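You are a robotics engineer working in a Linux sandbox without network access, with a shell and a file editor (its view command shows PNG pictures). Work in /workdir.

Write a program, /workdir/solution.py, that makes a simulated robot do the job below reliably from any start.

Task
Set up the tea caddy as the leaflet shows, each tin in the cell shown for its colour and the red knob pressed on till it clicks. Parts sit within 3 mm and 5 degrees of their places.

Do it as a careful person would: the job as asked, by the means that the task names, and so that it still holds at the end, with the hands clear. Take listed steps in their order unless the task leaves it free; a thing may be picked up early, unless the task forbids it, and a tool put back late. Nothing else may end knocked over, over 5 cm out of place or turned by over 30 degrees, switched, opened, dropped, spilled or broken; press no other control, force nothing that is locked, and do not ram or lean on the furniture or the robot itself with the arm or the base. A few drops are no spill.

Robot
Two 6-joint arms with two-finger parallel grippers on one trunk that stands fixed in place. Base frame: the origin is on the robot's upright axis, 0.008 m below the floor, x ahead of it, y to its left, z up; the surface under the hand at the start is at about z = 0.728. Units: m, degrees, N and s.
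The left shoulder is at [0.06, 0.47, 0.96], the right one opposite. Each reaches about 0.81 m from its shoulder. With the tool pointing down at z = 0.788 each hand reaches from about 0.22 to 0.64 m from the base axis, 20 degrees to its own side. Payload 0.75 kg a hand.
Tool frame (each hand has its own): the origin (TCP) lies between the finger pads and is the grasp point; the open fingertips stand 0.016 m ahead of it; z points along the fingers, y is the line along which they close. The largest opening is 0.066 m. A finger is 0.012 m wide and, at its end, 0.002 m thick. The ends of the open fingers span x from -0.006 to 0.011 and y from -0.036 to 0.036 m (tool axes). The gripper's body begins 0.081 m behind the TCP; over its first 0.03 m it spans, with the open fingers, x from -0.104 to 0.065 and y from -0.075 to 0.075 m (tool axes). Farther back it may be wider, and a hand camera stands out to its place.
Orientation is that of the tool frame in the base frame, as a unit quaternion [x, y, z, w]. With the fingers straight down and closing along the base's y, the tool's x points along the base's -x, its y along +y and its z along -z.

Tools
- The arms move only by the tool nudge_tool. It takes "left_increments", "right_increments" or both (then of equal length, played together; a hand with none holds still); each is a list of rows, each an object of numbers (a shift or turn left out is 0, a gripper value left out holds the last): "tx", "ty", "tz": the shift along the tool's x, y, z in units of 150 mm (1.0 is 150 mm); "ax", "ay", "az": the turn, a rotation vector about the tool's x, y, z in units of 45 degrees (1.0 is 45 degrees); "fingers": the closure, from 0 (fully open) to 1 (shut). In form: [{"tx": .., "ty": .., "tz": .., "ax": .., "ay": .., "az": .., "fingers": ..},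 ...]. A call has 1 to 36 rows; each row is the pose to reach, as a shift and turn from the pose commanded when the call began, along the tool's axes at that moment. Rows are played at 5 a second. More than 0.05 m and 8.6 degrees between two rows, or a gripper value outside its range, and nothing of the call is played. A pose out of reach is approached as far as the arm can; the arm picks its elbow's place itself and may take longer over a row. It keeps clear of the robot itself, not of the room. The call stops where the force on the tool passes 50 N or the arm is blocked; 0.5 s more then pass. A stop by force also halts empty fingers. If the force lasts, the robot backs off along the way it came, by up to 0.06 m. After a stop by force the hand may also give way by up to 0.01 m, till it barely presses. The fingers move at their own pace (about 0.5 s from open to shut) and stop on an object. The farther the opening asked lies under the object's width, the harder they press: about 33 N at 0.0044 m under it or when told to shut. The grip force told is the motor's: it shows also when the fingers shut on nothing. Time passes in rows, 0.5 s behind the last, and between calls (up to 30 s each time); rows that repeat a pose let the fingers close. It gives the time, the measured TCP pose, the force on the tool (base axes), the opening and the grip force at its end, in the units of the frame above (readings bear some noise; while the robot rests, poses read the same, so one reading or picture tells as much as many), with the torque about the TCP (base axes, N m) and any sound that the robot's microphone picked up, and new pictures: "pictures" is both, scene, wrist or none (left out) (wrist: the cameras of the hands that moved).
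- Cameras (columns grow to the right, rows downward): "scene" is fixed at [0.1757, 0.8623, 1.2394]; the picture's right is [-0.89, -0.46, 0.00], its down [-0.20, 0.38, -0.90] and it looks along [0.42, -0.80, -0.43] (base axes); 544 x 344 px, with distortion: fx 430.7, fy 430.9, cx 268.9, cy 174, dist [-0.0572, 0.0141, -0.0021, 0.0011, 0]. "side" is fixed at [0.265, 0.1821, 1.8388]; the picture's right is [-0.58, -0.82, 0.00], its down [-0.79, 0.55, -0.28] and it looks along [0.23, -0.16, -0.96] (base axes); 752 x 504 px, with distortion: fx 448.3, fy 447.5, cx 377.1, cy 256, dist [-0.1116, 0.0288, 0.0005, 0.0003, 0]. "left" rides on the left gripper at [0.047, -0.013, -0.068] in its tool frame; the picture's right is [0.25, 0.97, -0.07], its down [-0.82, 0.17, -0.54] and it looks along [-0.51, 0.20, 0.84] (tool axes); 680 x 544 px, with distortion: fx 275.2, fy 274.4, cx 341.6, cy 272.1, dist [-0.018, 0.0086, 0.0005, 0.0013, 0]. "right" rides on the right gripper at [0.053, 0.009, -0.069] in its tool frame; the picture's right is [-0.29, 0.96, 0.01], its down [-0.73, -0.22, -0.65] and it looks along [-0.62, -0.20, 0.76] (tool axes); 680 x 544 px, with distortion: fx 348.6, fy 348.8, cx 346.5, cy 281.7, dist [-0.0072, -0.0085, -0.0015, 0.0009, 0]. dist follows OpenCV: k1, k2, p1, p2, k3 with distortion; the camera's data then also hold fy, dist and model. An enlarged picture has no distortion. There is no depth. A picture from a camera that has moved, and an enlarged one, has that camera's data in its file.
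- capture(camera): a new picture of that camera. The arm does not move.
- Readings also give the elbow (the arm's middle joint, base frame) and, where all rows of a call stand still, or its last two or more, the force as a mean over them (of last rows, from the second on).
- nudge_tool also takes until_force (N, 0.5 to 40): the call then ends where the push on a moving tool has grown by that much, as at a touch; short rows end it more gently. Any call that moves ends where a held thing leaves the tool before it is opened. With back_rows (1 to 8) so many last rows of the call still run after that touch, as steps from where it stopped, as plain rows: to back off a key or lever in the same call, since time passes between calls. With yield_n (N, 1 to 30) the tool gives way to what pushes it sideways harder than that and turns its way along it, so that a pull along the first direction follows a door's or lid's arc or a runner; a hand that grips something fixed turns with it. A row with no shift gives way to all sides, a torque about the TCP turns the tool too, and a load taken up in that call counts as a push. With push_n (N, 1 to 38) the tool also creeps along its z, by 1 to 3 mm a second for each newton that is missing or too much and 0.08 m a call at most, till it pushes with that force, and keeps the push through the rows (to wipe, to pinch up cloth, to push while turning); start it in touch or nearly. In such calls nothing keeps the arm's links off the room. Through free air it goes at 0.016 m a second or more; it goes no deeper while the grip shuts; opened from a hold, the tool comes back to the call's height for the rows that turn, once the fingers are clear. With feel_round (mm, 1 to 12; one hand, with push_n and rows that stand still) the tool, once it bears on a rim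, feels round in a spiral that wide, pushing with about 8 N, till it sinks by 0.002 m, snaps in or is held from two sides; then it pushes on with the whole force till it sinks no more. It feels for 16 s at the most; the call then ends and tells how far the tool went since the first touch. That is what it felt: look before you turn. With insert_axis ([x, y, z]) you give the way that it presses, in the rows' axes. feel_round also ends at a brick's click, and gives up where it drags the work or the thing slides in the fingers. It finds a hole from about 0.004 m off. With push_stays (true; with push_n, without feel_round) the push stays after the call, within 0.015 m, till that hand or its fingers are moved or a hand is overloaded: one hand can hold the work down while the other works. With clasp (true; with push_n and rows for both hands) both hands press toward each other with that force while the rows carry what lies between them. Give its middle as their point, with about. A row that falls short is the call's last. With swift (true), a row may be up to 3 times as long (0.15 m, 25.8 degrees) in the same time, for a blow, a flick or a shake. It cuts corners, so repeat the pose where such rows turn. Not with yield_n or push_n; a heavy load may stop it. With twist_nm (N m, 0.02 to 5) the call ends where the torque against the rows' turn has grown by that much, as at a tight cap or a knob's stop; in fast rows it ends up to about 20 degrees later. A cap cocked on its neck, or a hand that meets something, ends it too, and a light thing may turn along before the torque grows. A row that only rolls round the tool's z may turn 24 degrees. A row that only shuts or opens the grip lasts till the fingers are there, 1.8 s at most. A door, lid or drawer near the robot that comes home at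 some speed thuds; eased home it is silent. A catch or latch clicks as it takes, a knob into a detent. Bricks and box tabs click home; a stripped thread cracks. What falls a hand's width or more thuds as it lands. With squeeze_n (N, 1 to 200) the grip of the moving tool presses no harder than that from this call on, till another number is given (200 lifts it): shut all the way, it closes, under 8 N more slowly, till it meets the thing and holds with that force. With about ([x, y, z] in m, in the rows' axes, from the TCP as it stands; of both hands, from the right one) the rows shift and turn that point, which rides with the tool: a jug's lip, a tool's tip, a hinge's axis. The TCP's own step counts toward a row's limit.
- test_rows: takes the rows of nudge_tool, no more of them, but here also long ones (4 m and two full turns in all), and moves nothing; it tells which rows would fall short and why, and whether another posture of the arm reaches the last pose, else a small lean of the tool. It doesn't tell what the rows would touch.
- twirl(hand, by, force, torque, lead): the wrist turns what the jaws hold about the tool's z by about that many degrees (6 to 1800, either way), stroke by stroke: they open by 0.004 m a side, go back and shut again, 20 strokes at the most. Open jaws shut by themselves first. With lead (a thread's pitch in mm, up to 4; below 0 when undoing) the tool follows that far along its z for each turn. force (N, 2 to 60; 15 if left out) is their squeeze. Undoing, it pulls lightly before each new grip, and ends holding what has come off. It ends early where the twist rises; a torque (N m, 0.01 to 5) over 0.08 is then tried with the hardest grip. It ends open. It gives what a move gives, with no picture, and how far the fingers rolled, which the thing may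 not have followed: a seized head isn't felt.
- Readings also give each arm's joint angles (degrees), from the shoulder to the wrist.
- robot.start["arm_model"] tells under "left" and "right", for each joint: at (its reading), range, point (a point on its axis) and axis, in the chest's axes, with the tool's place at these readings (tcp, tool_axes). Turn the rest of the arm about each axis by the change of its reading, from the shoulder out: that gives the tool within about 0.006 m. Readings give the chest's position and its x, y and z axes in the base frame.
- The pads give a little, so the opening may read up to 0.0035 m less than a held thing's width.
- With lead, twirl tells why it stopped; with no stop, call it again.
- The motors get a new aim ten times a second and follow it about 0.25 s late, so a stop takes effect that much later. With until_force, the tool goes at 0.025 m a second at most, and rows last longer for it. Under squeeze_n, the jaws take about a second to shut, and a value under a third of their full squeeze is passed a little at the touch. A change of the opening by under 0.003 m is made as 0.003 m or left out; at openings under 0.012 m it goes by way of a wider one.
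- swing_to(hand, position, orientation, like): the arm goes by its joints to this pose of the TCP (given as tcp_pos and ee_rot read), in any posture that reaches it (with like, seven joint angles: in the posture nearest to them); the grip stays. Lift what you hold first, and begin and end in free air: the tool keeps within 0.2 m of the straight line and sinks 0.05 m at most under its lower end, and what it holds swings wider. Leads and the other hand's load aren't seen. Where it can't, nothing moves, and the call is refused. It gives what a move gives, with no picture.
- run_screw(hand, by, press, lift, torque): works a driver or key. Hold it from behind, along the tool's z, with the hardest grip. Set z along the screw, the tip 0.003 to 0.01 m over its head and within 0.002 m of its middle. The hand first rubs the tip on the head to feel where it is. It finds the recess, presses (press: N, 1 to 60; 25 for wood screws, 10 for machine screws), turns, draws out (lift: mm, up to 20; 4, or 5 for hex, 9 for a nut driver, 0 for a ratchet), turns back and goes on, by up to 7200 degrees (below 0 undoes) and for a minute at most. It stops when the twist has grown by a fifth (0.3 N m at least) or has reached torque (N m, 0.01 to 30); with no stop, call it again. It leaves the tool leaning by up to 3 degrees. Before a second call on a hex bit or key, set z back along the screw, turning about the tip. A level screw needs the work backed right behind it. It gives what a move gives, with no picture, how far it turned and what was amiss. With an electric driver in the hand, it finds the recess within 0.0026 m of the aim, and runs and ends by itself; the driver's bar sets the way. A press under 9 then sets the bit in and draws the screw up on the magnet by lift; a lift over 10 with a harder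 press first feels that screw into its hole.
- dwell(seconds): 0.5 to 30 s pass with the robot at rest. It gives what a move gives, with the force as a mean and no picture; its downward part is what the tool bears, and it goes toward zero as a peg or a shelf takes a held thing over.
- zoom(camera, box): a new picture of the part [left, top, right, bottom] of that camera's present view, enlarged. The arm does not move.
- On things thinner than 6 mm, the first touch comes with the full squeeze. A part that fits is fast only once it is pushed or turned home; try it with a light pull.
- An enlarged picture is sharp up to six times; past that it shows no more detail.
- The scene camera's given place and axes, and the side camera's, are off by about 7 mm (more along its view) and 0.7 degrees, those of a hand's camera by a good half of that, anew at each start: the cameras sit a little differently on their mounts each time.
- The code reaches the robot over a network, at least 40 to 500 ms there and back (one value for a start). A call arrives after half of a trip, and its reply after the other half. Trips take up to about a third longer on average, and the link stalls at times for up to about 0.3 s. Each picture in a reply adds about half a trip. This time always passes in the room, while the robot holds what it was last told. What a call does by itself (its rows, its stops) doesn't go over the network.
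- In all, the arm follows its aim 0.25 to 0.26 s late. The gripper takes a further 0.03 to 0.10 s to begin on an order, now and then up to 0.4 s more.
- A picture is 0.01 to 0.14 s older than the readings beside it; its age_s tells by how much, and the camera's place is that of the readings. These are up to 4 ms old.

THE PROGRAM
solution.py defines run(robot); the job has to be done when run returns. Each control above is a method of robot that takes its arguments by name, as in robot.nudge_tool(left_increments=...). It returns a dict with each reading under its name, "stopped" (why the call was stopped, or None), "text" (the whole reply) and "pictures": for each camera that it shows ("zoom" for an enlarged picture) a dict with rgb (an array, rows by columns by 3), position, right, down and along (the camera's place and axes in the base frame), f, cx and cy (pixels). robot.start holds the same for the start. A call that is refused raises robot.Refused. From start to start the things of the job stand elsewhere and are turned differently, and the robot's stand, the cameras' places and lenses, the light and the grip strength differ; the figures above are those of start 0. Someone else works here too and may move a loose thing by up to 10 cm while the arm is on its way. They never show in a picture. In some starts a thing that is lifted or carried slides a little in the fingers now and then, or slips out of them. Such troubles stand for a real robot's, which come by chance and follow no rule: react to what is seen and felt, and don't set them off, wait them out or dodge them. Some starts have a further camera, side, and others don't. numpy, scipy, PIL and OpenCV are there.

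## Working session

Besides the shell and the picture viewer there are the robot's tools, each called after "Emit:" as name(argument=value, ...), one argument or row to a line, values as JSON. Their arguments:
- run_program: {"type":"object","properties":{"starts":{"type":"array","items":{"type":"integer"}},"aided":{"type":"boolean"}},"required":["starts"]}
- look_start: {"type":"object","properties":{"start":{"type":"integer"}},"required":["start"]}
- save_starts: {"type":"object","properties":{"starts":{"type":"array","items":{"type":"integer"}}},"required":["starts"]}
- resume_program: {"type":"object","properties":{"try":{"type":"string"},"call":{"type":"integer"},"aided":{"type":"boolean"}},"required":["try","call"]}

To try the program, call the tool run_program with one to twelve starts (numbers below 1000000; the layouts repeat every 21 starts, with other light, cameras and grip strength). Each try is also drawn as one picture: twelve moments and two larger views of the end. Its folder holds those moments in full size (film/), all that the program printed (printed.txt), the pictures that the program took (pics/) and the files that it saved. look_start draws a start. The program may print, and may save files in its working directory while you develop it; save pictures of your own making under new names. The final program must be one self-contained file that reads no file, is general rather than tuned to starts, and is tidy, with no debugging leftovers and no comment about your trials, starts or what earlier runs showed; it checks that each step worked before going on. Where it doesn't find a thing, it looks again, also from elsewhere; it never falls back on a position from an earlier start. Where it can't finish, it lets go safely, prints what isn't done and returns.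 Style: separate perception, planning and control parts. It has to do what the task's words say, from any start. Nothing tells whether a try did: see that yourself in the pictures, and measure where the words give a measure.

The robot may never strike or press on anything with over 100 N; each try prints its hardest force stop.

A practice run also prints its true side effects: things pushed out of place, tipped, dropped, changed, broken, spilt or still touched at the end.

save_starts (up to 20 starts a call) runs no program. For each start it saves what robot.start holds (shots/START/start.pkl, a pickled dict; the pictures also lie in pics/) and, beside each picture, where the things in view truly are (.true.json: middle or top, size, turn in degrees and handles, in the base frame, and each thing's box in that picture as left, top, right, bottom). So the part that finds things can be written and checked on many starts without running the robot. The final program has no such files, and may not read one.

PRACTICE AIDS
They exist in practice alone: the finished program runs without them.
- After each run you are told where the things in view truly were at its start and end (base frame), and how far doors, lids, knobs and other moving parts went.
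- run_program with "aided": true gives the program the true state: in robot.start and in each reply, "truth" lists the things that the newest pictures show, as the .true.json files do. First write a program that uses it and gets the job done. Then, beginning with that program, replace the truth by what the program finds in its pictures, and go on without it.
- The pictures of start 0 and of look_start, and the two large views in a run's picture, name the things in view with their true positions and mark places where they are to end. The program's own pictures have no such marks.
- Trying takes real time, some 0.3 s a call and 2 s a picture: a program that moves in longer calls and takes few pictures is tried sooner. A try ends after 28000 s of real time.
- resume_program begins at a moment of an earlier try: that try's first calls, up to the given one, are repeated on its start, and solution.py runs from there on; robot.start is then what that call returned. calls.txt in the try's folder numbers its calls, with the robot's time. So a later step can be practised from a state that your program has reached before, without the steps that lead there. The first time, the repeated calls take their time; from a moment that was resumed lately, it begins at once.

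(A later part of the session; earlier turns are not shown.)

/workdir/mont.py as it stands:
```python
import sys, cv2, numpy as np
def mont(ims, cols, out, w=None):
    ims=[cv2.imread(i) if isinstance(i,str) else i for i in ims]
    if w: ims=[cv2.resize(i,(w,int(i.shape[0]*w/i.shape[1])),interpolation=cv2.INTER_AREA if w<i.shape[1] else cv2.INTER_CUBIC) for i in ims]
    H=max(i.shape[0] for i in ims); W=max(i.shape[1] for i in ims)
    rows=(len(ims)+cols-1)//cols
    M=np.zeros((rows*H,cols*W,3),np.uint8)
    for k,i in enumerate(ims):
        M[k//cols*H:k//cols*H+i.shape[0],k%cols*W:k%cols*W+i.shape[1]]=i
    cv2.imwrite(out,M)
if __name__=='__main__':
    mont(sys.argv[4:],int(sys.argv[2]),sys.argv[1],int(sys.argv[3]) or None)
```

Emit:
run_program(
  starts=[0],
  aided=true,
)

```text
start 0: the program ran to its end; ended at 1 s after 9 calls; force stops 0; side effects: none; picture: runs/003_start0/film.png
truly, at the start (base frame, m): tea caddy middle [0.593, -0.031, 0.812], turned -86.0 degrees; short divider middle [0.392, 0.352, 0.76], turned -93.0 degrees; short divider middle [0.435, 0.35, 0.76], turned -93.0 degrees; short divider middle [0.477, 0.348, 0.76], turned -93.0 degrees; long divider middle [0.52, 0.346, 0.76], turned -93.0 degrees; tea menu card middle [0.562, 0.344, 0.798], turned -93.0 degrees; assam tea tin middle [0.436, -0.408, 0.774], turned -80.0 degrees; green tea tin middle [0.694, -0.243, 0.774], turned -101.0 degrees; chamomile tea tin middle [0.569, -0.23, 0.774], turned -109.0 degrees; mint tea tin middle [0.544, -0.38, 0.774], turned -92.0 degrees; rooibos tea tin middle [0.514, -0.31, 0.774], turned -72.0 degrees; berry tea tin middle [0.353, -0.251, 0.774], turned -64.0 degrees; jasmine tea tin middle [0.63, -0.431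, 0.774], turned -91.0 degrees; chai tea tin middle [0.68, -0.339, 0.774], turned -92.0 degrees; caddy handle middle [0.407, 0.02, 0.754], turned 167.0 degrees; handle knob middle [0.484, -0.215, 0.739], turned -127.0 degrees
truly, at the end (base frame, m): tea caddy middle [0.593, -0.031, 0.812], turned -86.0 degrees; short divider middle [0.392, 0.352, 0.76], turned -93.0 degrees; short divider middle [0.435, 0.35, 0.76], turned -93.0 degrees; short divider middle [0.477, 0.348, 0.76], turned -93.0 degrees; long divider middle [0.52, 0.346, 0.76], turned -93.0 degrees; tea menu card middle [0.562, 0.344, 0.798], turned -93.0 degrees; assam tea tin middle [0.436, -0.408, 0.774], turned -80.0 degrees; green tea tin middle [0.694, -0.243, 0.774], turned -101.0 degrees; chamomile tea tin middle [0.569, -0.23, 0.774], turned -109.0 degrees; mint tea tin middle [0.544, -0.38, 0.774], turned -92.0 degrees; rooibos tea tin middle [0.514, -0.31, 0.774], turned -72.0 degrees; berry tea tin middle [0.353, -0.251, 0.774], turned -64.0 degrees; jasmine tea tin middle [0.63, -0.431, 0.774], turned -91.0 degrees; chai tea tin middle [0.68, -0.339, 0.774], turned -92.0 degrees; caddy handle middle [0.407, 0.02, 0.754], turned 167.0 degrees; handle knob middle [0.484, -0.215, 0.739], turned -127.0 degrees
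5.64 times; it has an f, cx and cy of its own
5.70 times; it has an f, cx and cy of its own
5.61 times; it has an f, cx and cy of its own
5.70 times; it has an f, cx and cy of its own
5.59 times; it has an f, cx and cy of its own
5.98 times; it has an f, cx and cy of its own
6.03 times; it has an f, cx and cy of its own
5.75 times; it has an f, cx and cy of its own
5.88 times; it has an f, cx and cy of its own
```

```bash
cd /workdir; mkdir -p v; R=runs/003_start0/pics; python3 mont.py v/a.png 2 0 $R/006_zoom.png $R/007_zoom.png $R/008_zoom.png $R/009_zoom.png;  python3 mont.py v/b.png 2 700 $R/00[1-4]_zoom.png
python3 - <<'E'
import pickle, json, numpy as np, cv2
from mont import mont
ims=[];i2=[]
for s in range(20):
    d=pickle.load(open(f'/workdir/shots/{s}/start.pkl','rb'))
    ims.append(d['pictures']['side']['rgb'][...,::-1].copy())
    i2.append(d['pictures']['scene']['rgb'][...,::-1].copy())
    T={}
    for c in ['scene','side','left','right']:
        for t in json.load(open(f'/workdir/shots/{s}/pics/000_{c}.true.json'))['things']:
            T[(t['name'],tuple(t['centre']))]=t
    print('==',s, len(T))
    o=''
    for k,t in sorted(T.items()):
        if 'tin' in t['name']: o+=f" {t['name'][:4]}({t['centre'][0]:.2f},{t['centre'][1]:.2f})"; ts=t['size']
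        elif t['name']!='short divider': print('  ',t['name'],t['centre'],t['size'],t['yaw'],t['tilt'],t['foot_top_z'])
        else: sd=t
    print('   short',sd['size'],'tins',ts,o)
mont(ims,4,'v/sides.png',500)
mont(i2,4,'v/scenes.png',480)
E
```

```text
== 0 16
   caddy handle [0.407, 0.02, 0.754] [0.03, 0.03, 0.349] 167.0 90 [0.737, 0.771]
   handle knob [0.484, -0.215, 0.739] [0.03, 0.03, 0.022] -127.0 0 [0.728, 0.751]
   long divider [0.52, 0.346, 0.76] [0.278, 0.005, 0.047] -93.0 0 [0.737, 0.784]
   tea caddy [0.593, -0.031, 0.812] [0.314, 0.167, 0.167] -86.0 0 [0.728, 0.895]
   tea menu card [0.562, 0.344, 0.798] [0.106, 0.005, 0.122] -93.0 0 [0.737, 0.859]
   short [0.14, 0.005, 0.047] tins [0.051, 0.051, 0.09]  assa(0.44,-0.41) berr(0.35,-0.25) chai(0.68,-0.34) cham(0.57,-0.23) gree(0.69,-0.24) jasm(0.63,-0.43) mint(0.54,-0.38) rooi(0.51,-0.31)
== 1 16
   caddy handle [0.435, 0.049, 0.747] [0.03, 0.03, 0.349] 11.0 90 [0.73, 0.764]
   handle knob [0.492, -0.157, 0.733] [0.03, 0.03, 0.022] -127.0 0 [0.722, 0.744]
   long divider [0.637, 0.362, 0.754] [0.278, 0.005, 0.047] -117.0 0 [0.73, 0.777]
   tea caddy [0.593, 0.037, 0.805] [0.314, 0.166, 0.167] -91.0 0 [0.722, 0.889]
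   tea menu card [0.674, 0.342, 0.791] [0.106, 0.005, 0.122] -117.0 0 [0.73, 0.853]
   short [0.14, 0.005, 0.047] tins [0.051, 0.051, 0.09]  assa(0.36,-0.15) berr(0.58,-0.20) chai(0.72,-0.17) cham(0.62,-0.35) gree(0.74,-0.33) jasm(0.59,-0.28) mint(0.41,-0.39) rooi(0.67,-0.25)
== 2 16
   caddy handle [0.446, 0.045, 0.747] [0.029, 0.029, 0.334] 176.0 90 [0.731, 0.763]
   handle knob [0.414, -0.19, 0.733] [0.029, 0.029, 0.021] -103.0 0 [0.722, 0.744]
   long divider [0.589, 0.389, 0.753] [0.266, 0.005, 0.045] -105.0 0 [0.731, 0.776]
   tea caddy [0.6, 0.033, 0.803] [0.301, 0.159, 0.16] -107.0 0 [0.723, 0.882]
   tea menu card [0.628, 0.378, 0.789] [0.102, 0.005, 0.117] -105.0 0 [0.731, 0.848]
   short [0.134, 0.005, 0.045] tins [0.049, 0.049, 0.087]  assa(0.53,-0.17) berr(0.63,-0.16) chai(0.56,-0.26) cham(0.44,-0.35) gree(0.57,-0.38) jasm(0.44,-0.26) mint(0.73,-0.23) rooi(0.75,-0.35)
== 3 16
   caddy handle [0.463, 0.111, 0.739] [0.026, 0.026, 0.307] -7.0 90 [0.724, 0.754]
   handle knob [0.434, -0.161, 0.727] [0.026, 0.026, 0.02] -106.0 0 [0.717, 0.736]
   long divider [0.607, 0.388, 0.745] [0.245, 0.005, 0.041] -82.0 0 [0.724, 0.766]
   tea caddy [0.598, 0.059, 0.79] [0.276, 0.147, 0.147] -105.0 0 [0.717, 0.864]
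   tea menu card [0.644, 0.393, 0.778] [0.094, 0.005, 0.108] -82.0 0 [0.724, 0.832]
   short [0.123, 0.005, 0.041] tins [0.045, 0.045, 0.08]  assa(0.61,-0.12) berr(0.61,-0.27) chai(0.34,-0.16) cham(0.48,-0.34) gree(0.39,-0.28) jasm(0.64,-0.38) mint(0.52,-0.25) rooi(0.47,-0.09)
== 4 16
   caddy handle [0.478, 0.102, 0.755] [0.029, 0.029, 0.344] -1.0 90 [0.738, 0.771]
   handle knob [0.366, 0.022, 0.741] [0.029, 0.029, 0.022] -112.0 0 [0.73, 0.752]
   long divider [0.547, 0.432, 0.761] [0.274, 0.005, 0.046] -72.0 0 [0.738, 0.784]
   tea caddy [0.621, 0.12, 0.812] [0.309, 0.164, 0.165] -84.0 0 [0.73, 0.894]
   tea menu card [0.587, 0.445, 0.799] [0.105, 0.005, 0.121] -72.0 0 [0.738, 0.859]
   short [0.138, 0.005, 0.046] tins [0.05, 0.05, 0.089]  assa(0.58,-0.21) berr(0.49,-0.33) chai(0.75,-0.24) cham(0.65,-0.34) gree(0.72,-0.12) jasm(0.42,-0.17) mint(0.61,-0.10) rooi(0.67,-0.25)
== 5 16
   caddy handle [0.432, 0.097, 0.75] [0.028, 0.028, 0.329] -2.0 90 [0.734, 0.766]
   handle knob [0.397, -0.116, 0.736] [0.028, 0.028, 0.021] -109.0 0 [0.726, 0.747]
   long divider [0.596, 0.392, 0.756] [0.262, 0.005, 0.044] -98.0 0 [0.734, 0.778]
   tea caddy [0.595, 0.037, 0.805] [0.296, 0.157, 0.158] -85.0 0 [0.726, 0.883]
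   tea menu card [0.636, 0.39, 0.792] [0.1, 0.005, 0.115] -97.0 0 [0.734, 0.849]
   short [0.132, 0.005, 0.044] tins [0.048, 0.048, 0.085]  assa(0.58,-0.34) berr(0.47,-0.25) chai(0.54,-0.26) cham(0.70,-0.35) gree(0.69,-0.16) jasm(0.39,-0.27) mint(0.60,-0.15) rooi(0.52,-0.19)
== 6 16
   caddy handle [0.432, 0.038, 0.753] [0.027, 0.027, 0.316] -7.0 90 [0.738, 0.768]
   handle knob [0.398, -0.194, 0.74] [0.027, 0.027, 0.02] -94.0 0 [0.73, 0.75]
   long divider [0.508, 0.327, 0.759] [0.252, 0.005, 0.042] -117.0 0 [0.737, 0.78]
   tea caddy [0.565, -0.02, 0.805] [0.284, 0.151, 0.151] -99.0 0 [0.73, 0.881]
   tea menu card [0.542, 0.31, 0.793] [0.096, 0.005, 0.111] -117.0 0 [0.737, 0.848]
   short [0.127, 0.005, 0.042] tins [0.046, 0.046, 0.082]  assa(0.35,-0.17) berr(0.61,-0.38) chai(0.72,-0.34) cham(0.71,-0.20) gree(0.63,-0.30) jasm(0.45,-0.31) mint(0.53,-0.33) rooi(0.65,-0.24)
== 7 16
   caddy handle [0.405, 0.023, 0.735] [0.026, 0.026, 0.305] 176.0 90 [0.72, 0.75]
   handle knob [0.428, -0.155, 0.723] [0.026, 0.026, 0.02] -73.0 0 [0.713, 0.732]
   long divider [0.514, 0.354, 0.741] [0.243, 0.005, 0.041] -101.0 0 [0.72, 0.761]
   tea caddy [0.582, 0.062, 0.786] [0.274, 0.145, 0.146] -76.0 0 [0.713, 0.859]
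   tea menu card [0.55, 0.347, 0.774] [0.093, 0.005, 0.107] -101.0 0 [0.72, 0.827]
   short [0.122, 0.005, 0.041] tins [0.045, 0.045, 0.079]  assa(0.55,-0.20) berr(0.36,-0.26) chai(0.49,-0.29) cham(0.68,-0.28) gree(0.58,-0.39) jasm(0.63,-0.20) mint(0.64,-0.41) rooi(0.58,-0.30)
== 8 16
   caddy handle [0.468, 0.136, 0.736] [0.029, 0.029, 0.336] 177.0 90 [0.72, 0.752]
   handle knob [0.57, -0.154, 0.722] [0.029, 0.029, 0.021] -85.0 0 [0.712, 0.733]
   long divider [0.609, 0.397, 0.742] [0.268, 0.005, 0.045] -106.0 0 [0.72, 0.765]
   tea caddy [0.622, 0.097, 0.792] [0.302, 0.16, 0.161] -103.0 0 [0.712, 0.872]
   tea menu card [0.648, 0.386, 0.779] [0.102, 0.005, 0.118] -106.0 0 [0.72, 0.837]
   short [0.134, 0.005, 0.045] tins [0.049, 0.049, 0.087]  assa(0.64,-0.18) berr(0.74,-0.25) chai(0.62,-0.25) cham(0.43,-0.36) gree(0.56,-0.37) jasm(0.55,-0.25) mint(0.43,-0.25) rooi(0.72,-0.15)
== 9 16
   caddy handle [0.418, 0.016, 0.739] [0.029, 0.029, 0.345] -169.0 90 [0.722, 0.756]
   handle knob [0.434, -0.285, 0.725] [0.029, 0.029, 0.022] -94.0 0 [0.714, 0.736]
   long divider [0.634, 0.315, 0.746] [0.275, 0.005, 0.046] -74.0 0 [0.722, 0.769]
   tea caddy [0.579, -0.058, 0.797] [0.311, 0.165, 0.165] -88.0 0 [0.714, 0.879]
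   tea menu card [0.675, 0.326, 0.783] [0.105, 0.005, 0.121] -74.0 0 [0.722, 0.843]
   short [0.138, 0.005, 0.046] tins [0.051, 0.051, 0.089]  assa(0.40,-0.46) berr(0.49,-0.47) chai(0.52,-0.36) cham(0.36,-0.30) gree(0.66,-0.38) jasm(0.72,-0.23) mint(0.57,-0.26) rooi(0.44,-0.20)
== 10 16
   caddy handle [0.412, 0.067, 0.746] [0.027, 0.027, 0.32] 164.0 90 [0.731, 0.762]
   handle knob [0.423, -0.188, 0.733] [0.027, 0.027, 0.02] -114.0 0 [0.723, 0.744]
   long divider [0.511, 0.349, 0.752] [0.255, 0.005, 0.043] -83.0 0 [0.731, 0.774]
   tea caddy [0.558, 0.011, 0.8] [0.288, 0.153, 0.153] -119.0 0 [0.723, 0.876]
   tea menu card [0.55, 0.354, 0.787] [0.098, 0.005, 0.112] -83.0 0 [0.731, 0.843]
   short [0.128, 0.005, 0.043] tins [0.047, 0.047, 0.083]  assa(0.67,-0.40) berr(0.51,-0.31) chai(0.60,-0.32) cham(0.52,-0.21) gree(0.50,-0.42) jasm(0.66,-0.23) mint(0.39,-0.44) rooi(0.34,-0.20)
== 11 16
   caddy handle [0.43, 0.054, 0.744] [0.03, 0.03, 0.347] -159.0 90 [0.728, 0.761]
   handle knob [0.464, -0.196, 0.73] [0.03, 0.03, 0.022] -116.0 0 [0.719, 0.741]
   long divider [0.564, 0.452, 0.751] [0.277, 0.005, 0.047] -63.0 0 [0.727, 0.774]
   tea caddy [0.617, 0.07, 0.802] [0.312, 0.166, 0.166] -84.0 0 [0.719, 0.885]
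   tea menu card [0.601, 0.472, 0.788] [0.106, 0.005, 0.122] -63.0 0 [0.727, 0.849]
   short [0.139, 0.005, 0.047] tins [0.051, 0.051, 0.09]  assa(0.45,-0.30) berr(0.69,-0.13) chai(0.54,-0.13) cham(0.75,-0.23) gree(0.65,-0.34) jasm(0.66,-0.25) mint(0.38,-0.19) rooi(0.58,-0.22)
== 12 16
   caddy handle [0.418, 0.001, 0.75] [0.03, 0.03, 0.351] 171.0 90 [0.733, 0.767]
   handle knob [0.428, -0.228, 0.736] [0.03, 0.03, 0.022] -87.0 0 [0.724, 0.747]
   long divider [0.574, 0.3, 0.756] [0.28, 0.005, 0.047] -79.0 0 [0.733, 0.78]
   tea caddy [0.597, -0.041, 0.808] [0.316, 0.168, 0.168] -93.0 0 [0.724, 0.892]
   tea menu card [0.616, 0.308, 0.794] [0.107, 0.005, 0.123] -79.0 0 [0.733, 0.856]
   short [0.141, 0.005, 0.047] tins [0.051, 0.051, 0.091]  assa(0.50,-0.35) berr(0.63,-0.27) chai(0.74,-0.32) cham(0.49,-0.27) gree(0.49,-0.47) jasm(0.41,-0.34) mint(0.70,-0.38) rooi(0.30,-0.29)
== 13 16
   caddy handle [0.452, 0.005, 0.735] [0.028, 0.028, 0.33] 165.0 90 [0.719, 0.75]
   handle knob [0.543, -0.263, 0.721] [0.028, 0.028, 0.021] -74.0 0 [0.711, 0.732]
   long divider [0.592, 0.289, 0.741] [0.263, 0.005, 0.044] -104.0 0 [0.719, 0.763]
   tea caddy [0.585, -0.05, 0.79] [0.297, 0.158, 0.158] -116.0 0 [0.711, 0.869]
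   tea menu card [0.631, 0.279, 0.776] [0.101, 0.005, 0.116] -104.0 0 [0.719, 0.834]
   short [0.132, 0.005, 0.044] tins [0.048, 0.048, 0.086]  assa(0.52,-0.41) berr(0.40,-0.43) chai(0.70,-0.35) cham(0.34,-0.24) gree(0.70,-0.28) jasm(0.60,-0.45) mint(0.64,-0.25) rooi(0.54,-0.33)
== 14 16
   caddy handle [0.412, -0.065, 0.753] [0.027, 0.027, 0.315] 172.0 90 [0.738, 0.768]
   handle knob [0.528, -0.212, 0.74] [0.027, 0.027, 0.02] -84.0 0 [0.73, 0.75]
   long divider [0.501, 0.26, 0.759] [0.251, 0.005, 0.042] -64.0 0 [0.738, 0.78]
   tea caddy [0.588, -0.034, 0.805] [0.283, 0.15, 0.151] -101.0 0 [0.73, 0.881]
   tea menu card [0.535, 0.276, 0.793] [0.096, 0.005, 0.11] -64.0 0 [0.738, 0.848]
   short [0.126, 0.005, 0.042] tins [0.046, 0.046, 0.082]  assa(0.39,-0.29) berr(0.50,-0.36) chai(0.56,-0.45) cham(0.35,-0.35) gree(0.63,-0.34) jasm(0.53,-0.29) mint(0.62,-0.27) rooi(0.65,-0.45)
== 15 16
   caddy handle [0.425, -0.041, 0.739] [0.03, 0.03, 0.346] 170.0 90 [0.723, 0.756]
   handle knob [0.357, -0.233, 0.725] [0.03, 0.03, 0.022] -119.0 0 [0.714, 0.736]
   long divider [0.496, 0.277, 0.746] [0.276, 0.005, 0.046] -71.0 0 [0.723, 0.769]
   tea caddy [0.566, -0.054, 0.797] [0.311, 0.165, 0.166] -88.0 0 [0.714, 0.88]
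   tea menu card [0.536, 0.291, 0.783] [0.106, 0.005, 0.121] -71.0 0 [0.723, 0.844]
   short [0.139, 0.005, 0.046] tins [0.051, 0.051, 0.09]  assa(0.27,-0.37) berr(0.68,-0.42) chai(0.58,-0.51) cham(0.48,-0.37) gree(0.35,-0.31) jasm(0.60,-0.31) mint(0.71,-0.31) rooi(0.52,-0.26)
== 16 16
   caddy handle [0.439, -0.052, 0.739] [0.026, 0.026, 0.309] 1.0 90 [0.725, 0.754]
   handle knob [0.445, -0.286, 0.727] [0.026, 0.026, 0.02] -79.0 0 [0.717, 0.737]
   long divider [0.565, 0.316, 0.745] [0.247, 0.005, 0.042] -64.0 0 [0.724, 0.766]
   tea caddy [0.585, -0.062, 0.791] [0.278, 0.148, 0.148] -90.0 0 [0.717, 0.865]
   tea menu card [0.599, 0.332, 0.779] [0.094, 0.005, 0.108] -64.0 0 [0.724, 0.833]
   short [0.124, 0.005, 0.042] tins [0.045, 0.045, 0.08]  assa(0.65,-0.40) berr(0.41,-0.37) chai(0.39,-0.44) cham(0.59,-0.28) gree(0.58,-0.49) jasm(0.33,-0.33) mint(0.49,-0.38) rooi(0.71,-0.15)
== 17 16
   caddy handle [0.422, 0.0, 0.745] [0.028, 0.028, 0.323] 153.0 94 [0.718, 0.772]
   handle knob [0.306, -0.22, 0.738] [0.028, 0.028, 0.021] -117.0 0 [0.728, 0.749]
   long divider [0.554, 0.264, 0.757] [0.258, 0.005, 0.043] -95.0 0 [0.736, 0.779]
   tea caddy [0.582, -0.119, 0.805] [0.291, 0.154, 0.155] -118.0 0 [0.728, 0.883]
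   tea menu card [0.594, 0.261, 0.792] [0.099, 0.005, 0.113] -95.0 0 [0.736, 0.849]
   short [0.129, 0.005, 0.043] tins [0.047, 0.047, 0.084]  assa(0.59,-0.31) berr(0.48,-0.39) chai(0.56,-0.39) cham(0.61,-0.50) gree(0.71,-0.26) jasm(0.67,-0.42) mint(0.34,-0.35) rooi(0.37,-0.52)
== 18 16
   caddy handle [0.424, 0.015, 0.738] [0.028, 0.028, 0.327] -173.0 90 [0.723, 0.754]
   handle knob [0.306, -0.024, 0.725] [0.028, 0.028, 0.021] -73.0 0 [0.714, 0.735]
   long divider [0.624, 0.357, 0.744] [0.261, 0.005, 0.044] -86.0 0 [0.722, 0.766]
   tea caddy [0.575, 0.031, 0.793] [0.294, 0.156, 0.156] -91.0 0 [0.714, 0.871]
   tea menu card [0.664, 0.365, 0.78] [0.1, 0.005, 0.115] -85.0 0 [0.722, 0.837]
   short [0.131, 0.005, 0.044] tins [0.048, 0.048, 0.085]  assa(0.68,-0.36) berr(0.50,-0.25) chai(0.61,-0.33) cham(0.71,-0.19) gree(0.44,-0.39) jasm(0.34,-0.24) mint(0.63,-0.22) rooi(0.51,-0.36)
== 19 16
   caddy handle [0.415, -0.02, 0.744] [0.026, 0.026, 0.307] -172.0 90 [0.73, 0.759]
   handle knob [0.466, -0.291, 0.732] [0.026, 0.026, 0.02] -81.0 0 [0.722, 0.742]
   long divider [0.524, 0.267, 0.75] [0.245, 0.005, 0.041] -114.0 0 [0.73, 0.771]
   tea caddy [0.572, -0.029, 0.796] [0.277, 0.147, 0.147] -95.0 0 [0.722, 0.869]
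   tea menu card [0.558, 0.252, 0.783] [0.094, 0.005, 0.108] -114.0 0 [0.73, 0.837]
   short [0.123, 0.005, 0.041] tins [0.045, 0.045, 0.08]  assa(0.74,-0.30) berr(0.62,-0.25) chai(0.53,-0.34) cham(0.64,-0.44) gree(0.57,-0.46) jasm(0.30,-0.30) mint(0.40,-0.34) rooi(0.69,-0.16)
```

View /workdir/v/a.png

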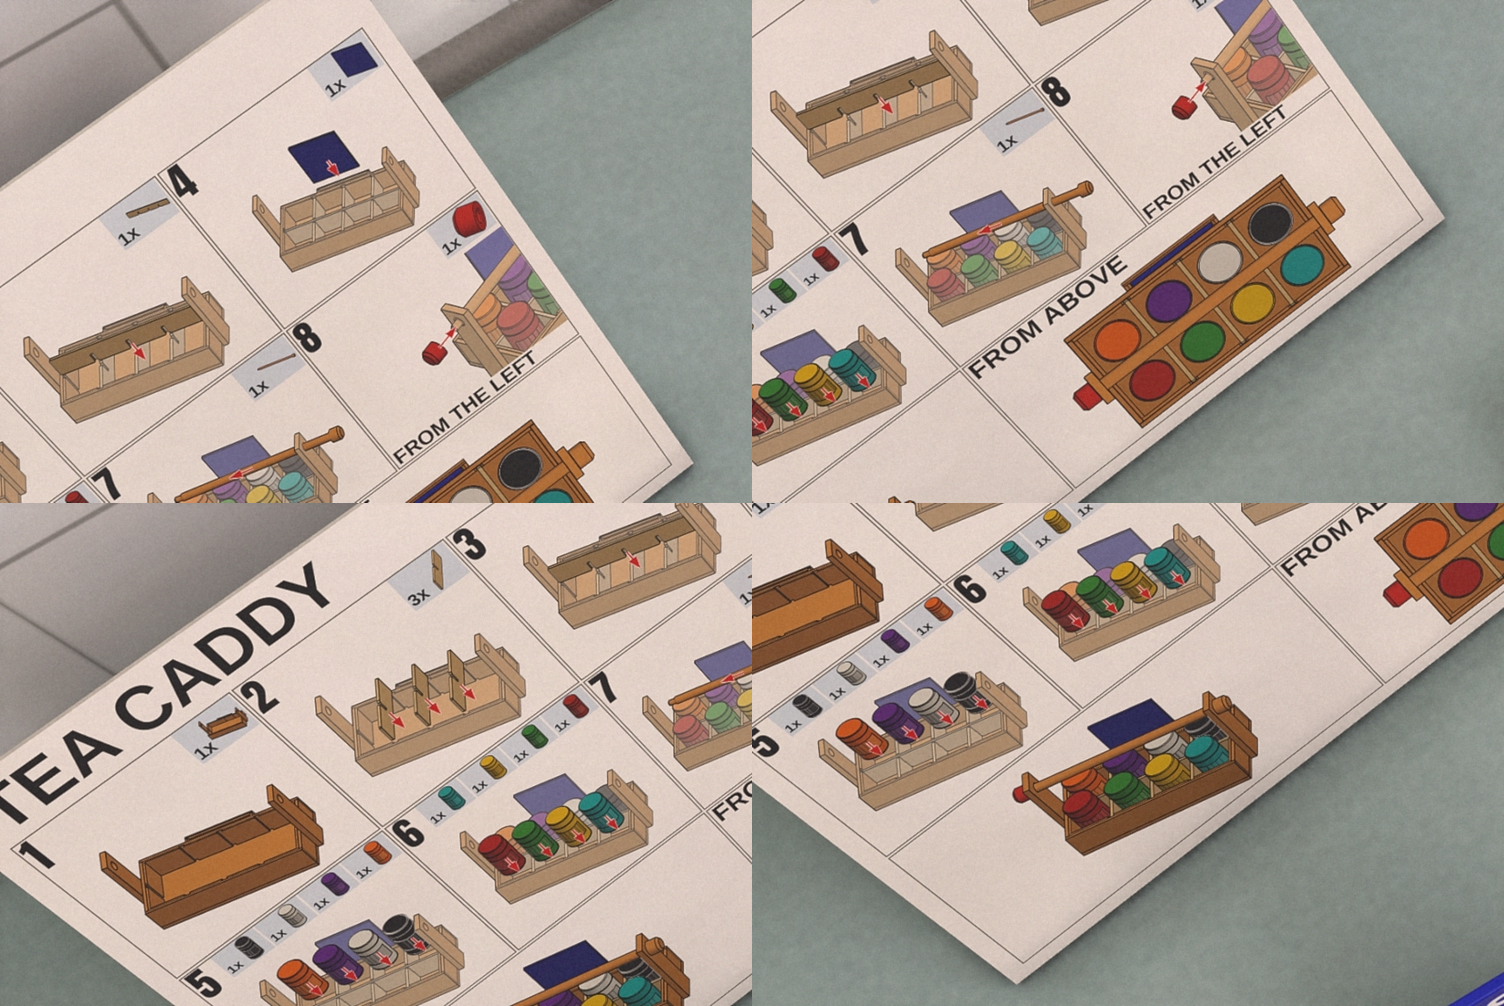

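View /workdir/v/sides.png

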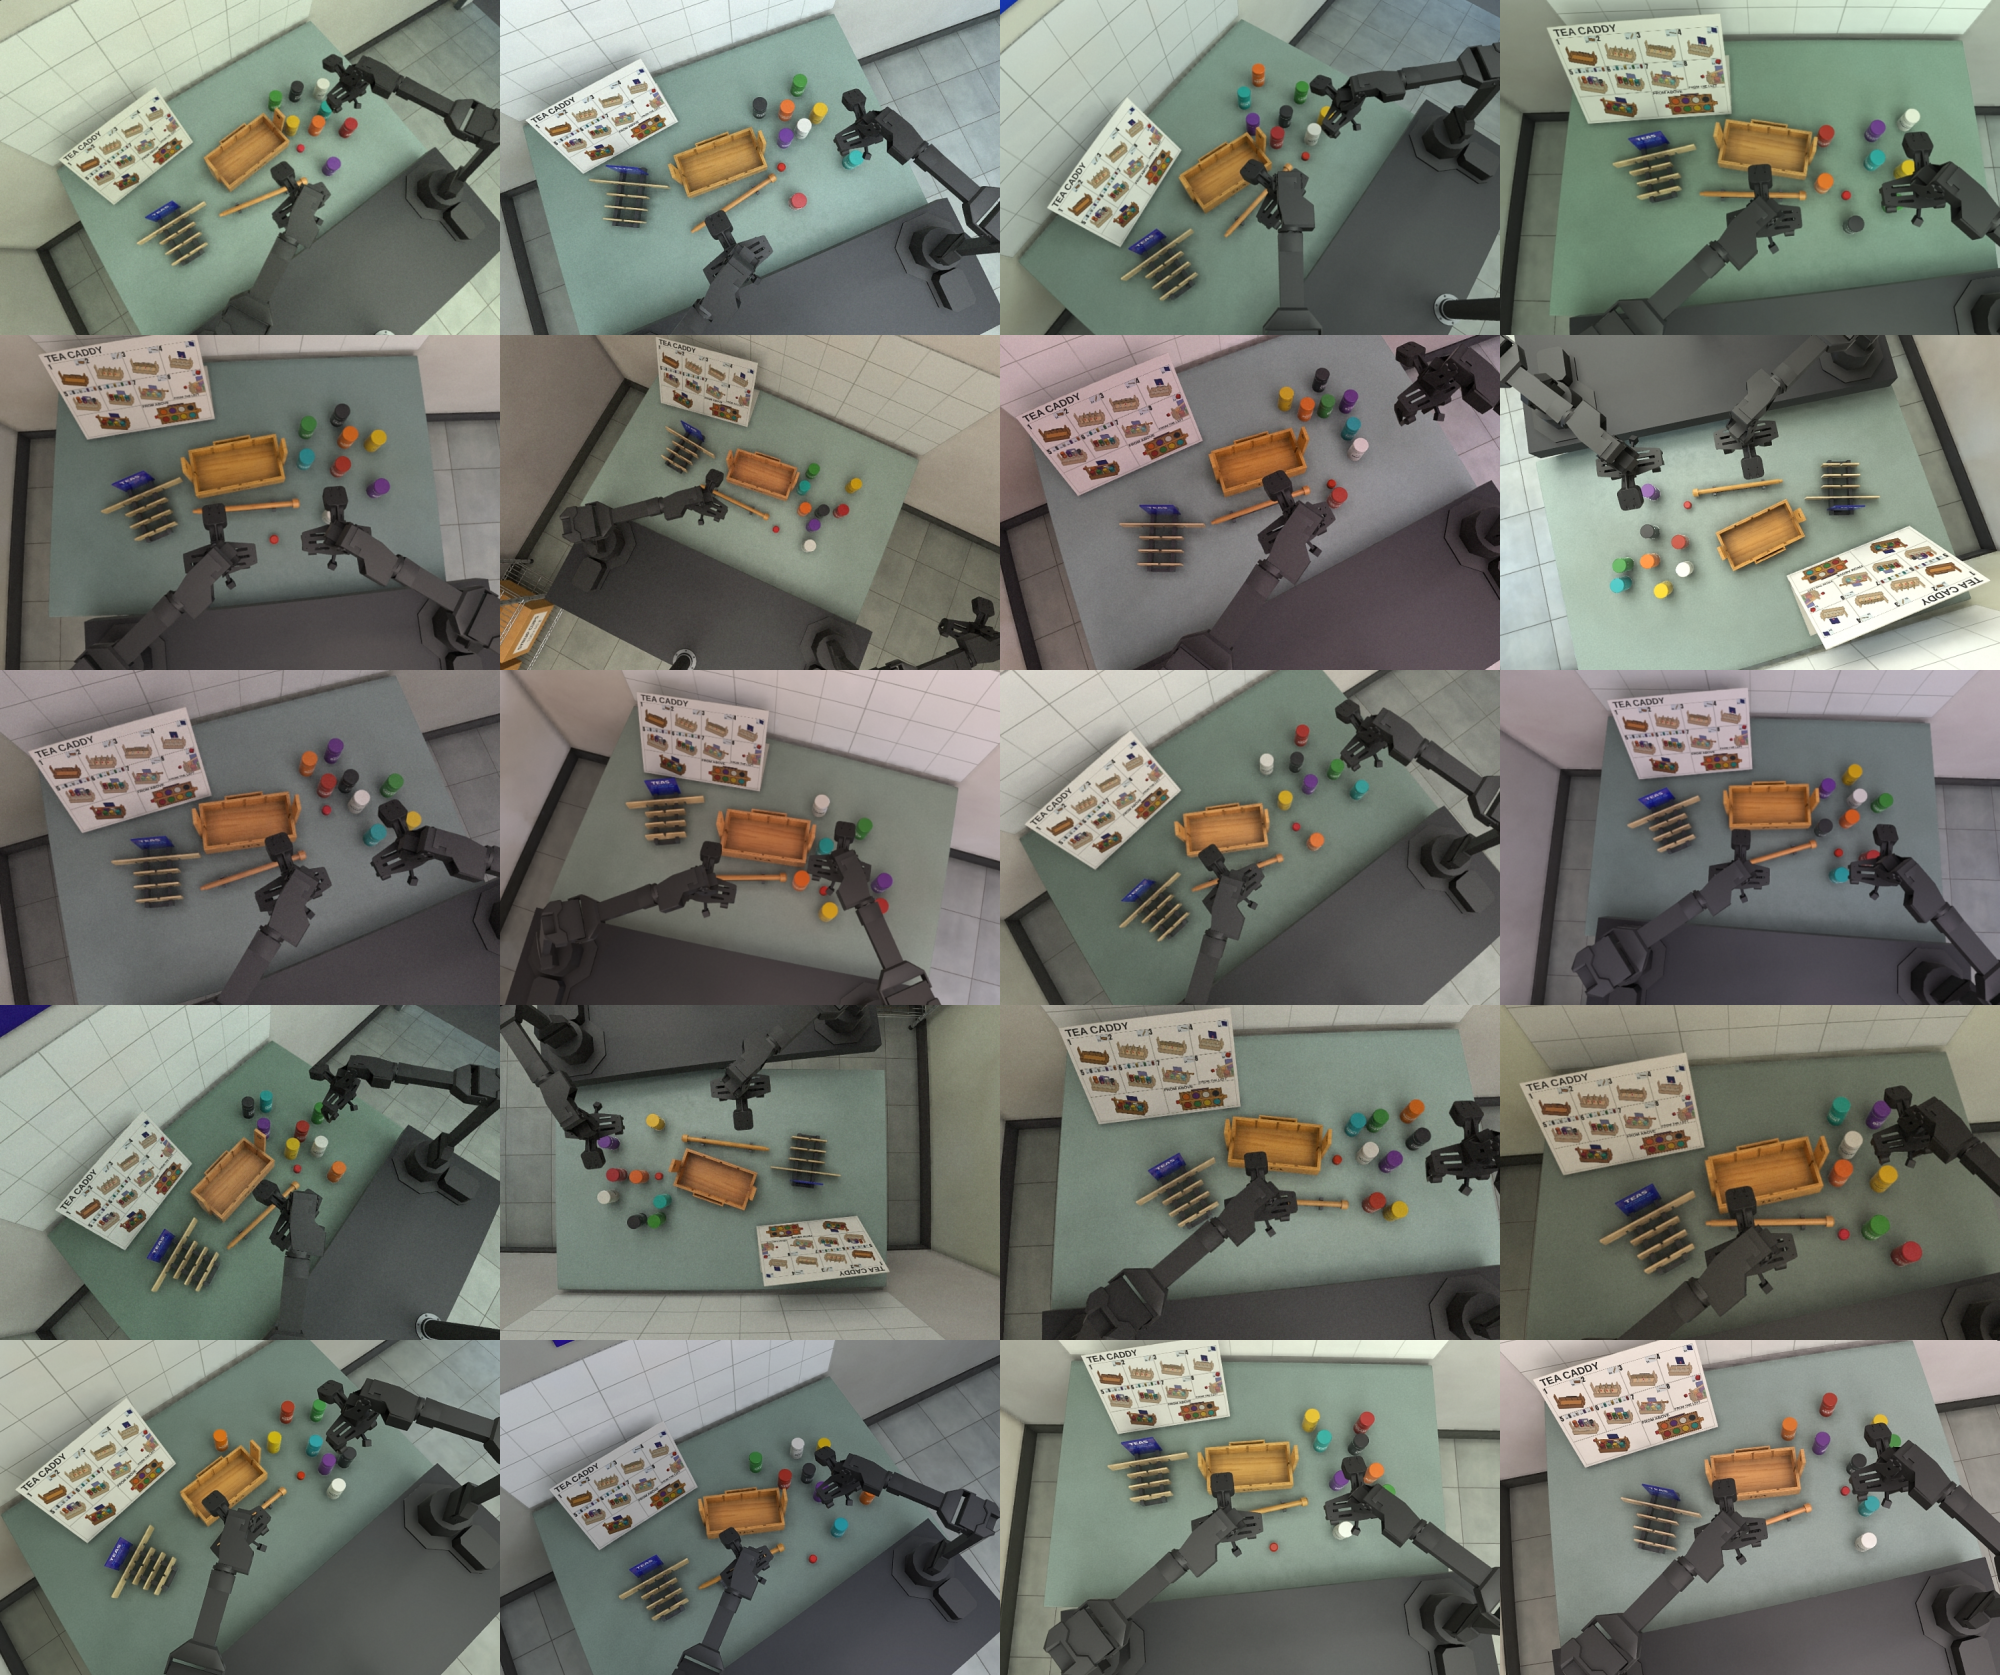

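View /workdir/v/scenes.png

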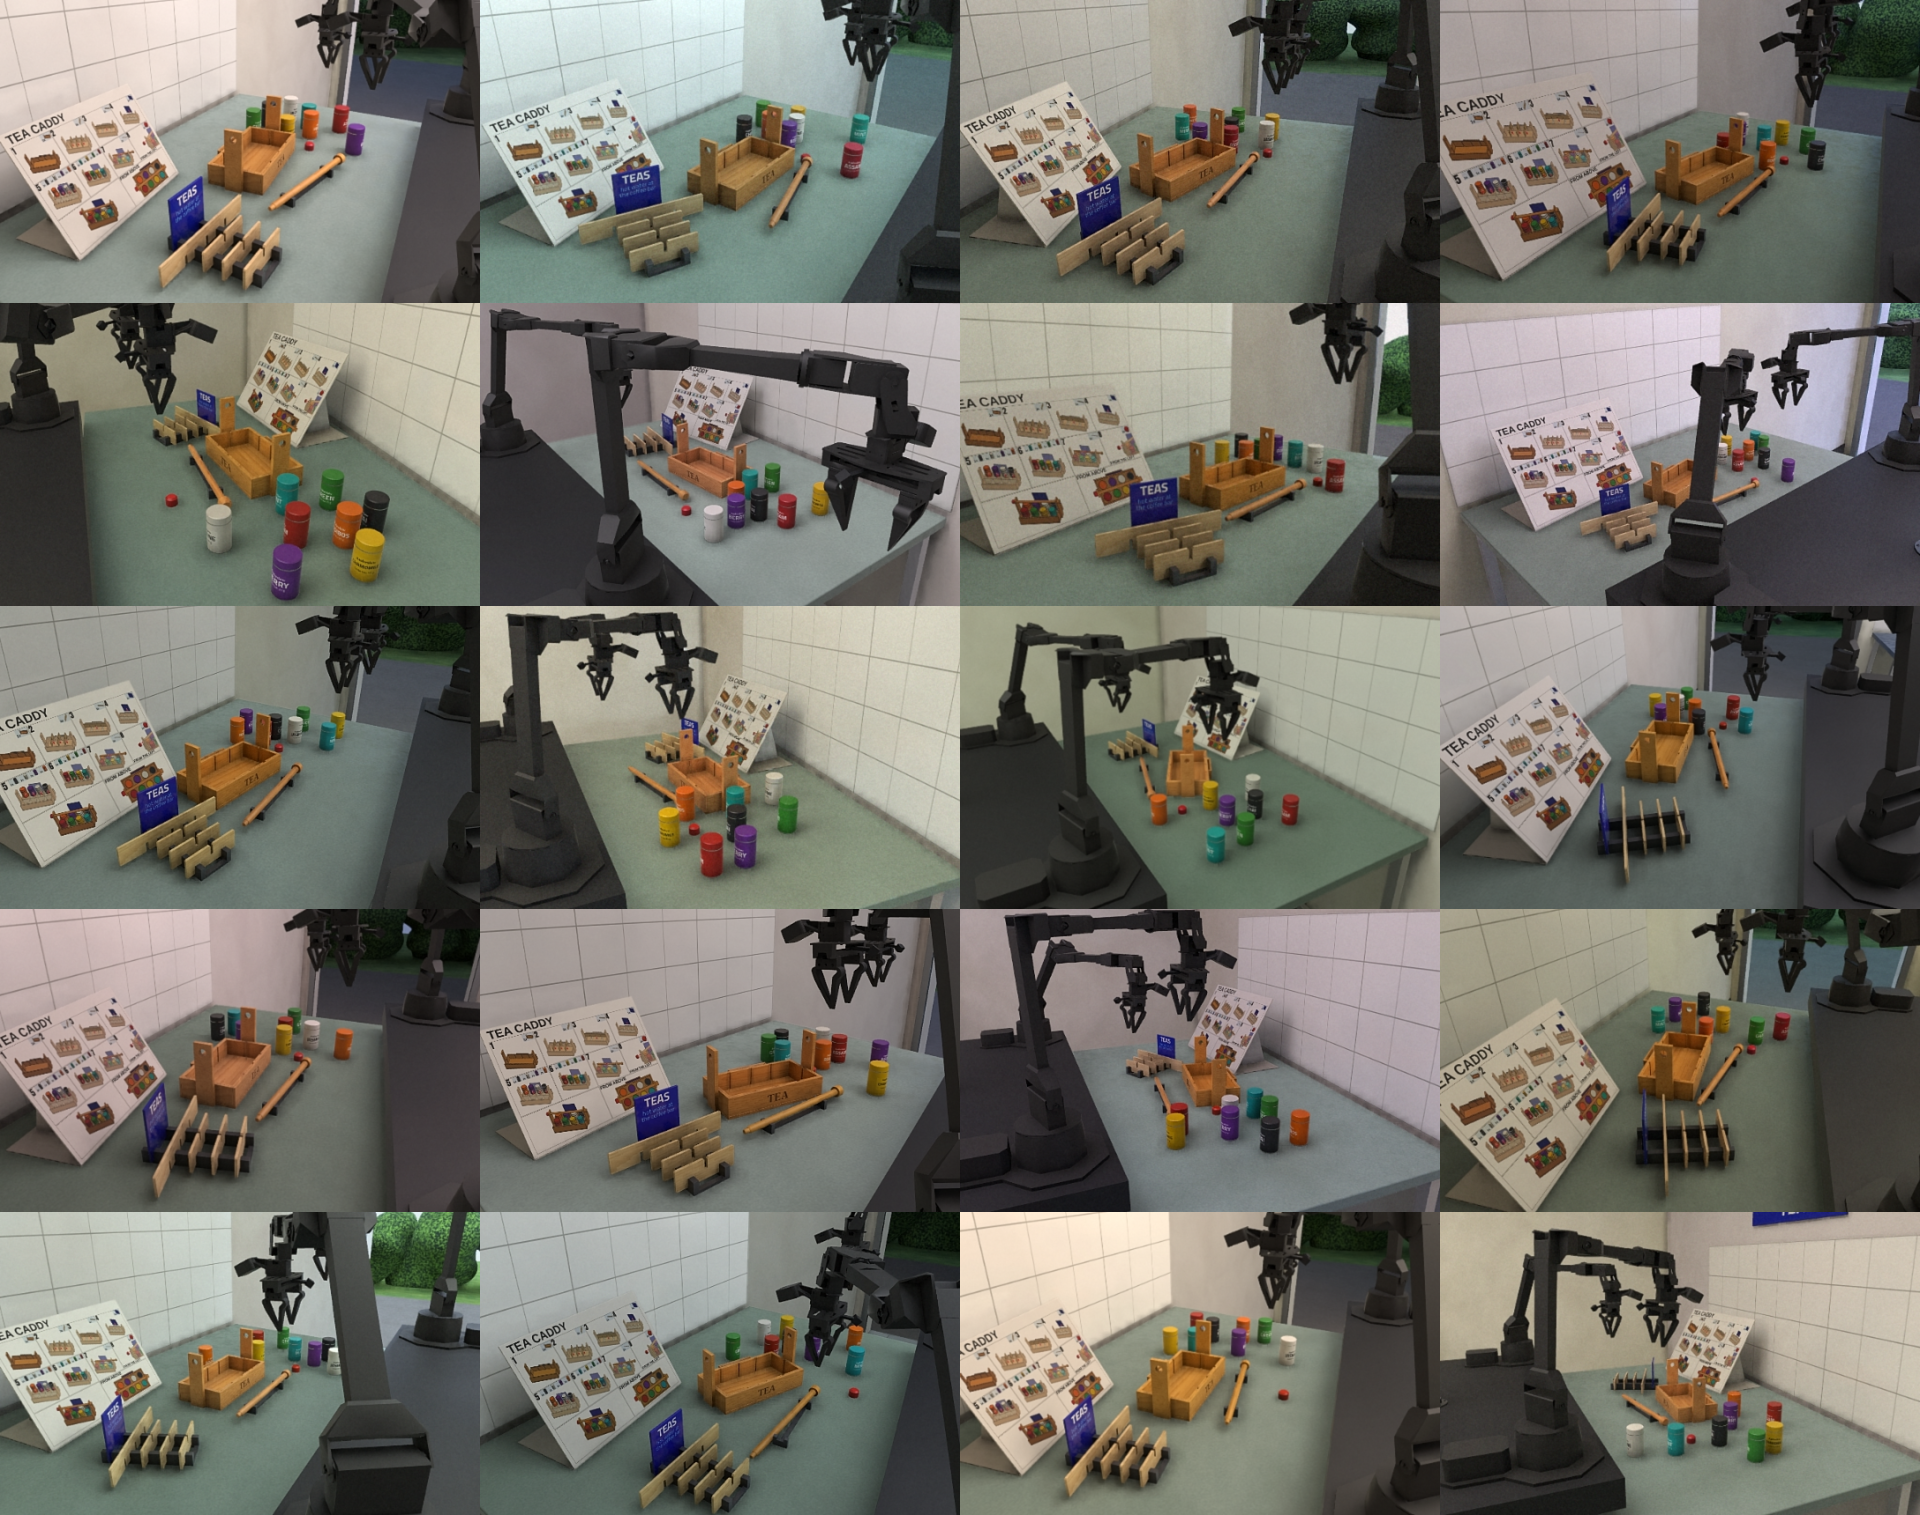

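Emit:
save_starts(
  starts=[21,42,63,84,22,43,64,26,47,38,59,1000,2001,30002,400003,500004,77777,123456,654321,999],
)

```text
shots/21: start.pkl, pics/000_scene.true.json, pics/000_right.true.json, pics/000_left.true.json, pics/000_side.true.json
shots/42: start.pkl, pics/000_scene.true.json, pics/000_right.true.json, pics/000_left.true.json, pics/000_side.true.json
shots/63: start.pkl, pics/000_scene.true.json, pics/000_right.true.json, pics/000_left.true.json, pics/000_side.true.json
shots/84: start.pkl, pics/000_scene.true.json, pics/000_right.true.json, pics/000_left.true.json, pics/000_side.true.json
shots/22: start.pkl, pics/000_scene.true.json, pics/000_right.true.json, pics/000_left.true.json, pics/000_side.true.json
shots/43: start.pkl, pics/000_scene.true.json, pics/000_right.true.json, pics/000_left.true.json, pics/000_side.true.json
shots/64: start.pkl, pics/000_scene.true.json, pics/000_right.true.json, pics/000_left.true.json, pics/000_side.true.json
shots/26: start.pkl, pics/000_scene.true.json, pics/000_right.true.json, pics/000_left.true.json, pics/000_side.true.json
shots/47: start.pkl, pics/000_scene.true.json, pics/000_right.true.json, pics/000_left.true.json, pics/000_side.true.json
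shots/38: start.pkl, pics/000_scene.true.json, pics/000_right.true.json, pics/000_left.true.json, pics/000_side.true.json
shots/59: start.pkl, pics/000_scene.true.json, pics/000_right.true.json, pics/000_left.true.json, pics/000_side.true.json
shots/1000: start.pkl, pics/000_scene.true.json, pics/000_right.true.json, pics/000_left.true.json, pics/000_side.true.json
shots/2001: start.pkl, pics/000_scene.true.json, pics/000_right.true.json, pics/000_left.true.json, pics/000_side.true.json
shots/30002: start.pkl, pics/000_scene.true.json, pics/000_right.true.json, pics/000_left.true.json, pics/000_side.true.json
shots/400003: start.pkl, pics/000_scene.true.json, pics/000_right.true.json, pics/000_left.true.json, pics/000_side.true.json
shots/500004: start.pkl, pics/000_scene.true.json, pics/000_right.true.json, pics/000_left.true.json, pics/000_side.true.json
shots/77777: start.pkl, pics/000_scene.true.json, pics/000_right.true.json, pics/000_left.true.json, pics/000_side.true.json
shots/123456: start.pkl, pics/000_scene.true.json, pics/000_right.true.json, pics/000_left.true.json, pics/000_side.true.json
shots/654321: start.pkl, pics/000_scene.true.json, pics/000_right.true.json, pics/000_left.true.json, pics/000_side.true.json
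shots/999: start.pkl, pics/000_scene.true.json, pics/000_right.true.json, pics/000_left.true.json, pics/000_side.true.json
```

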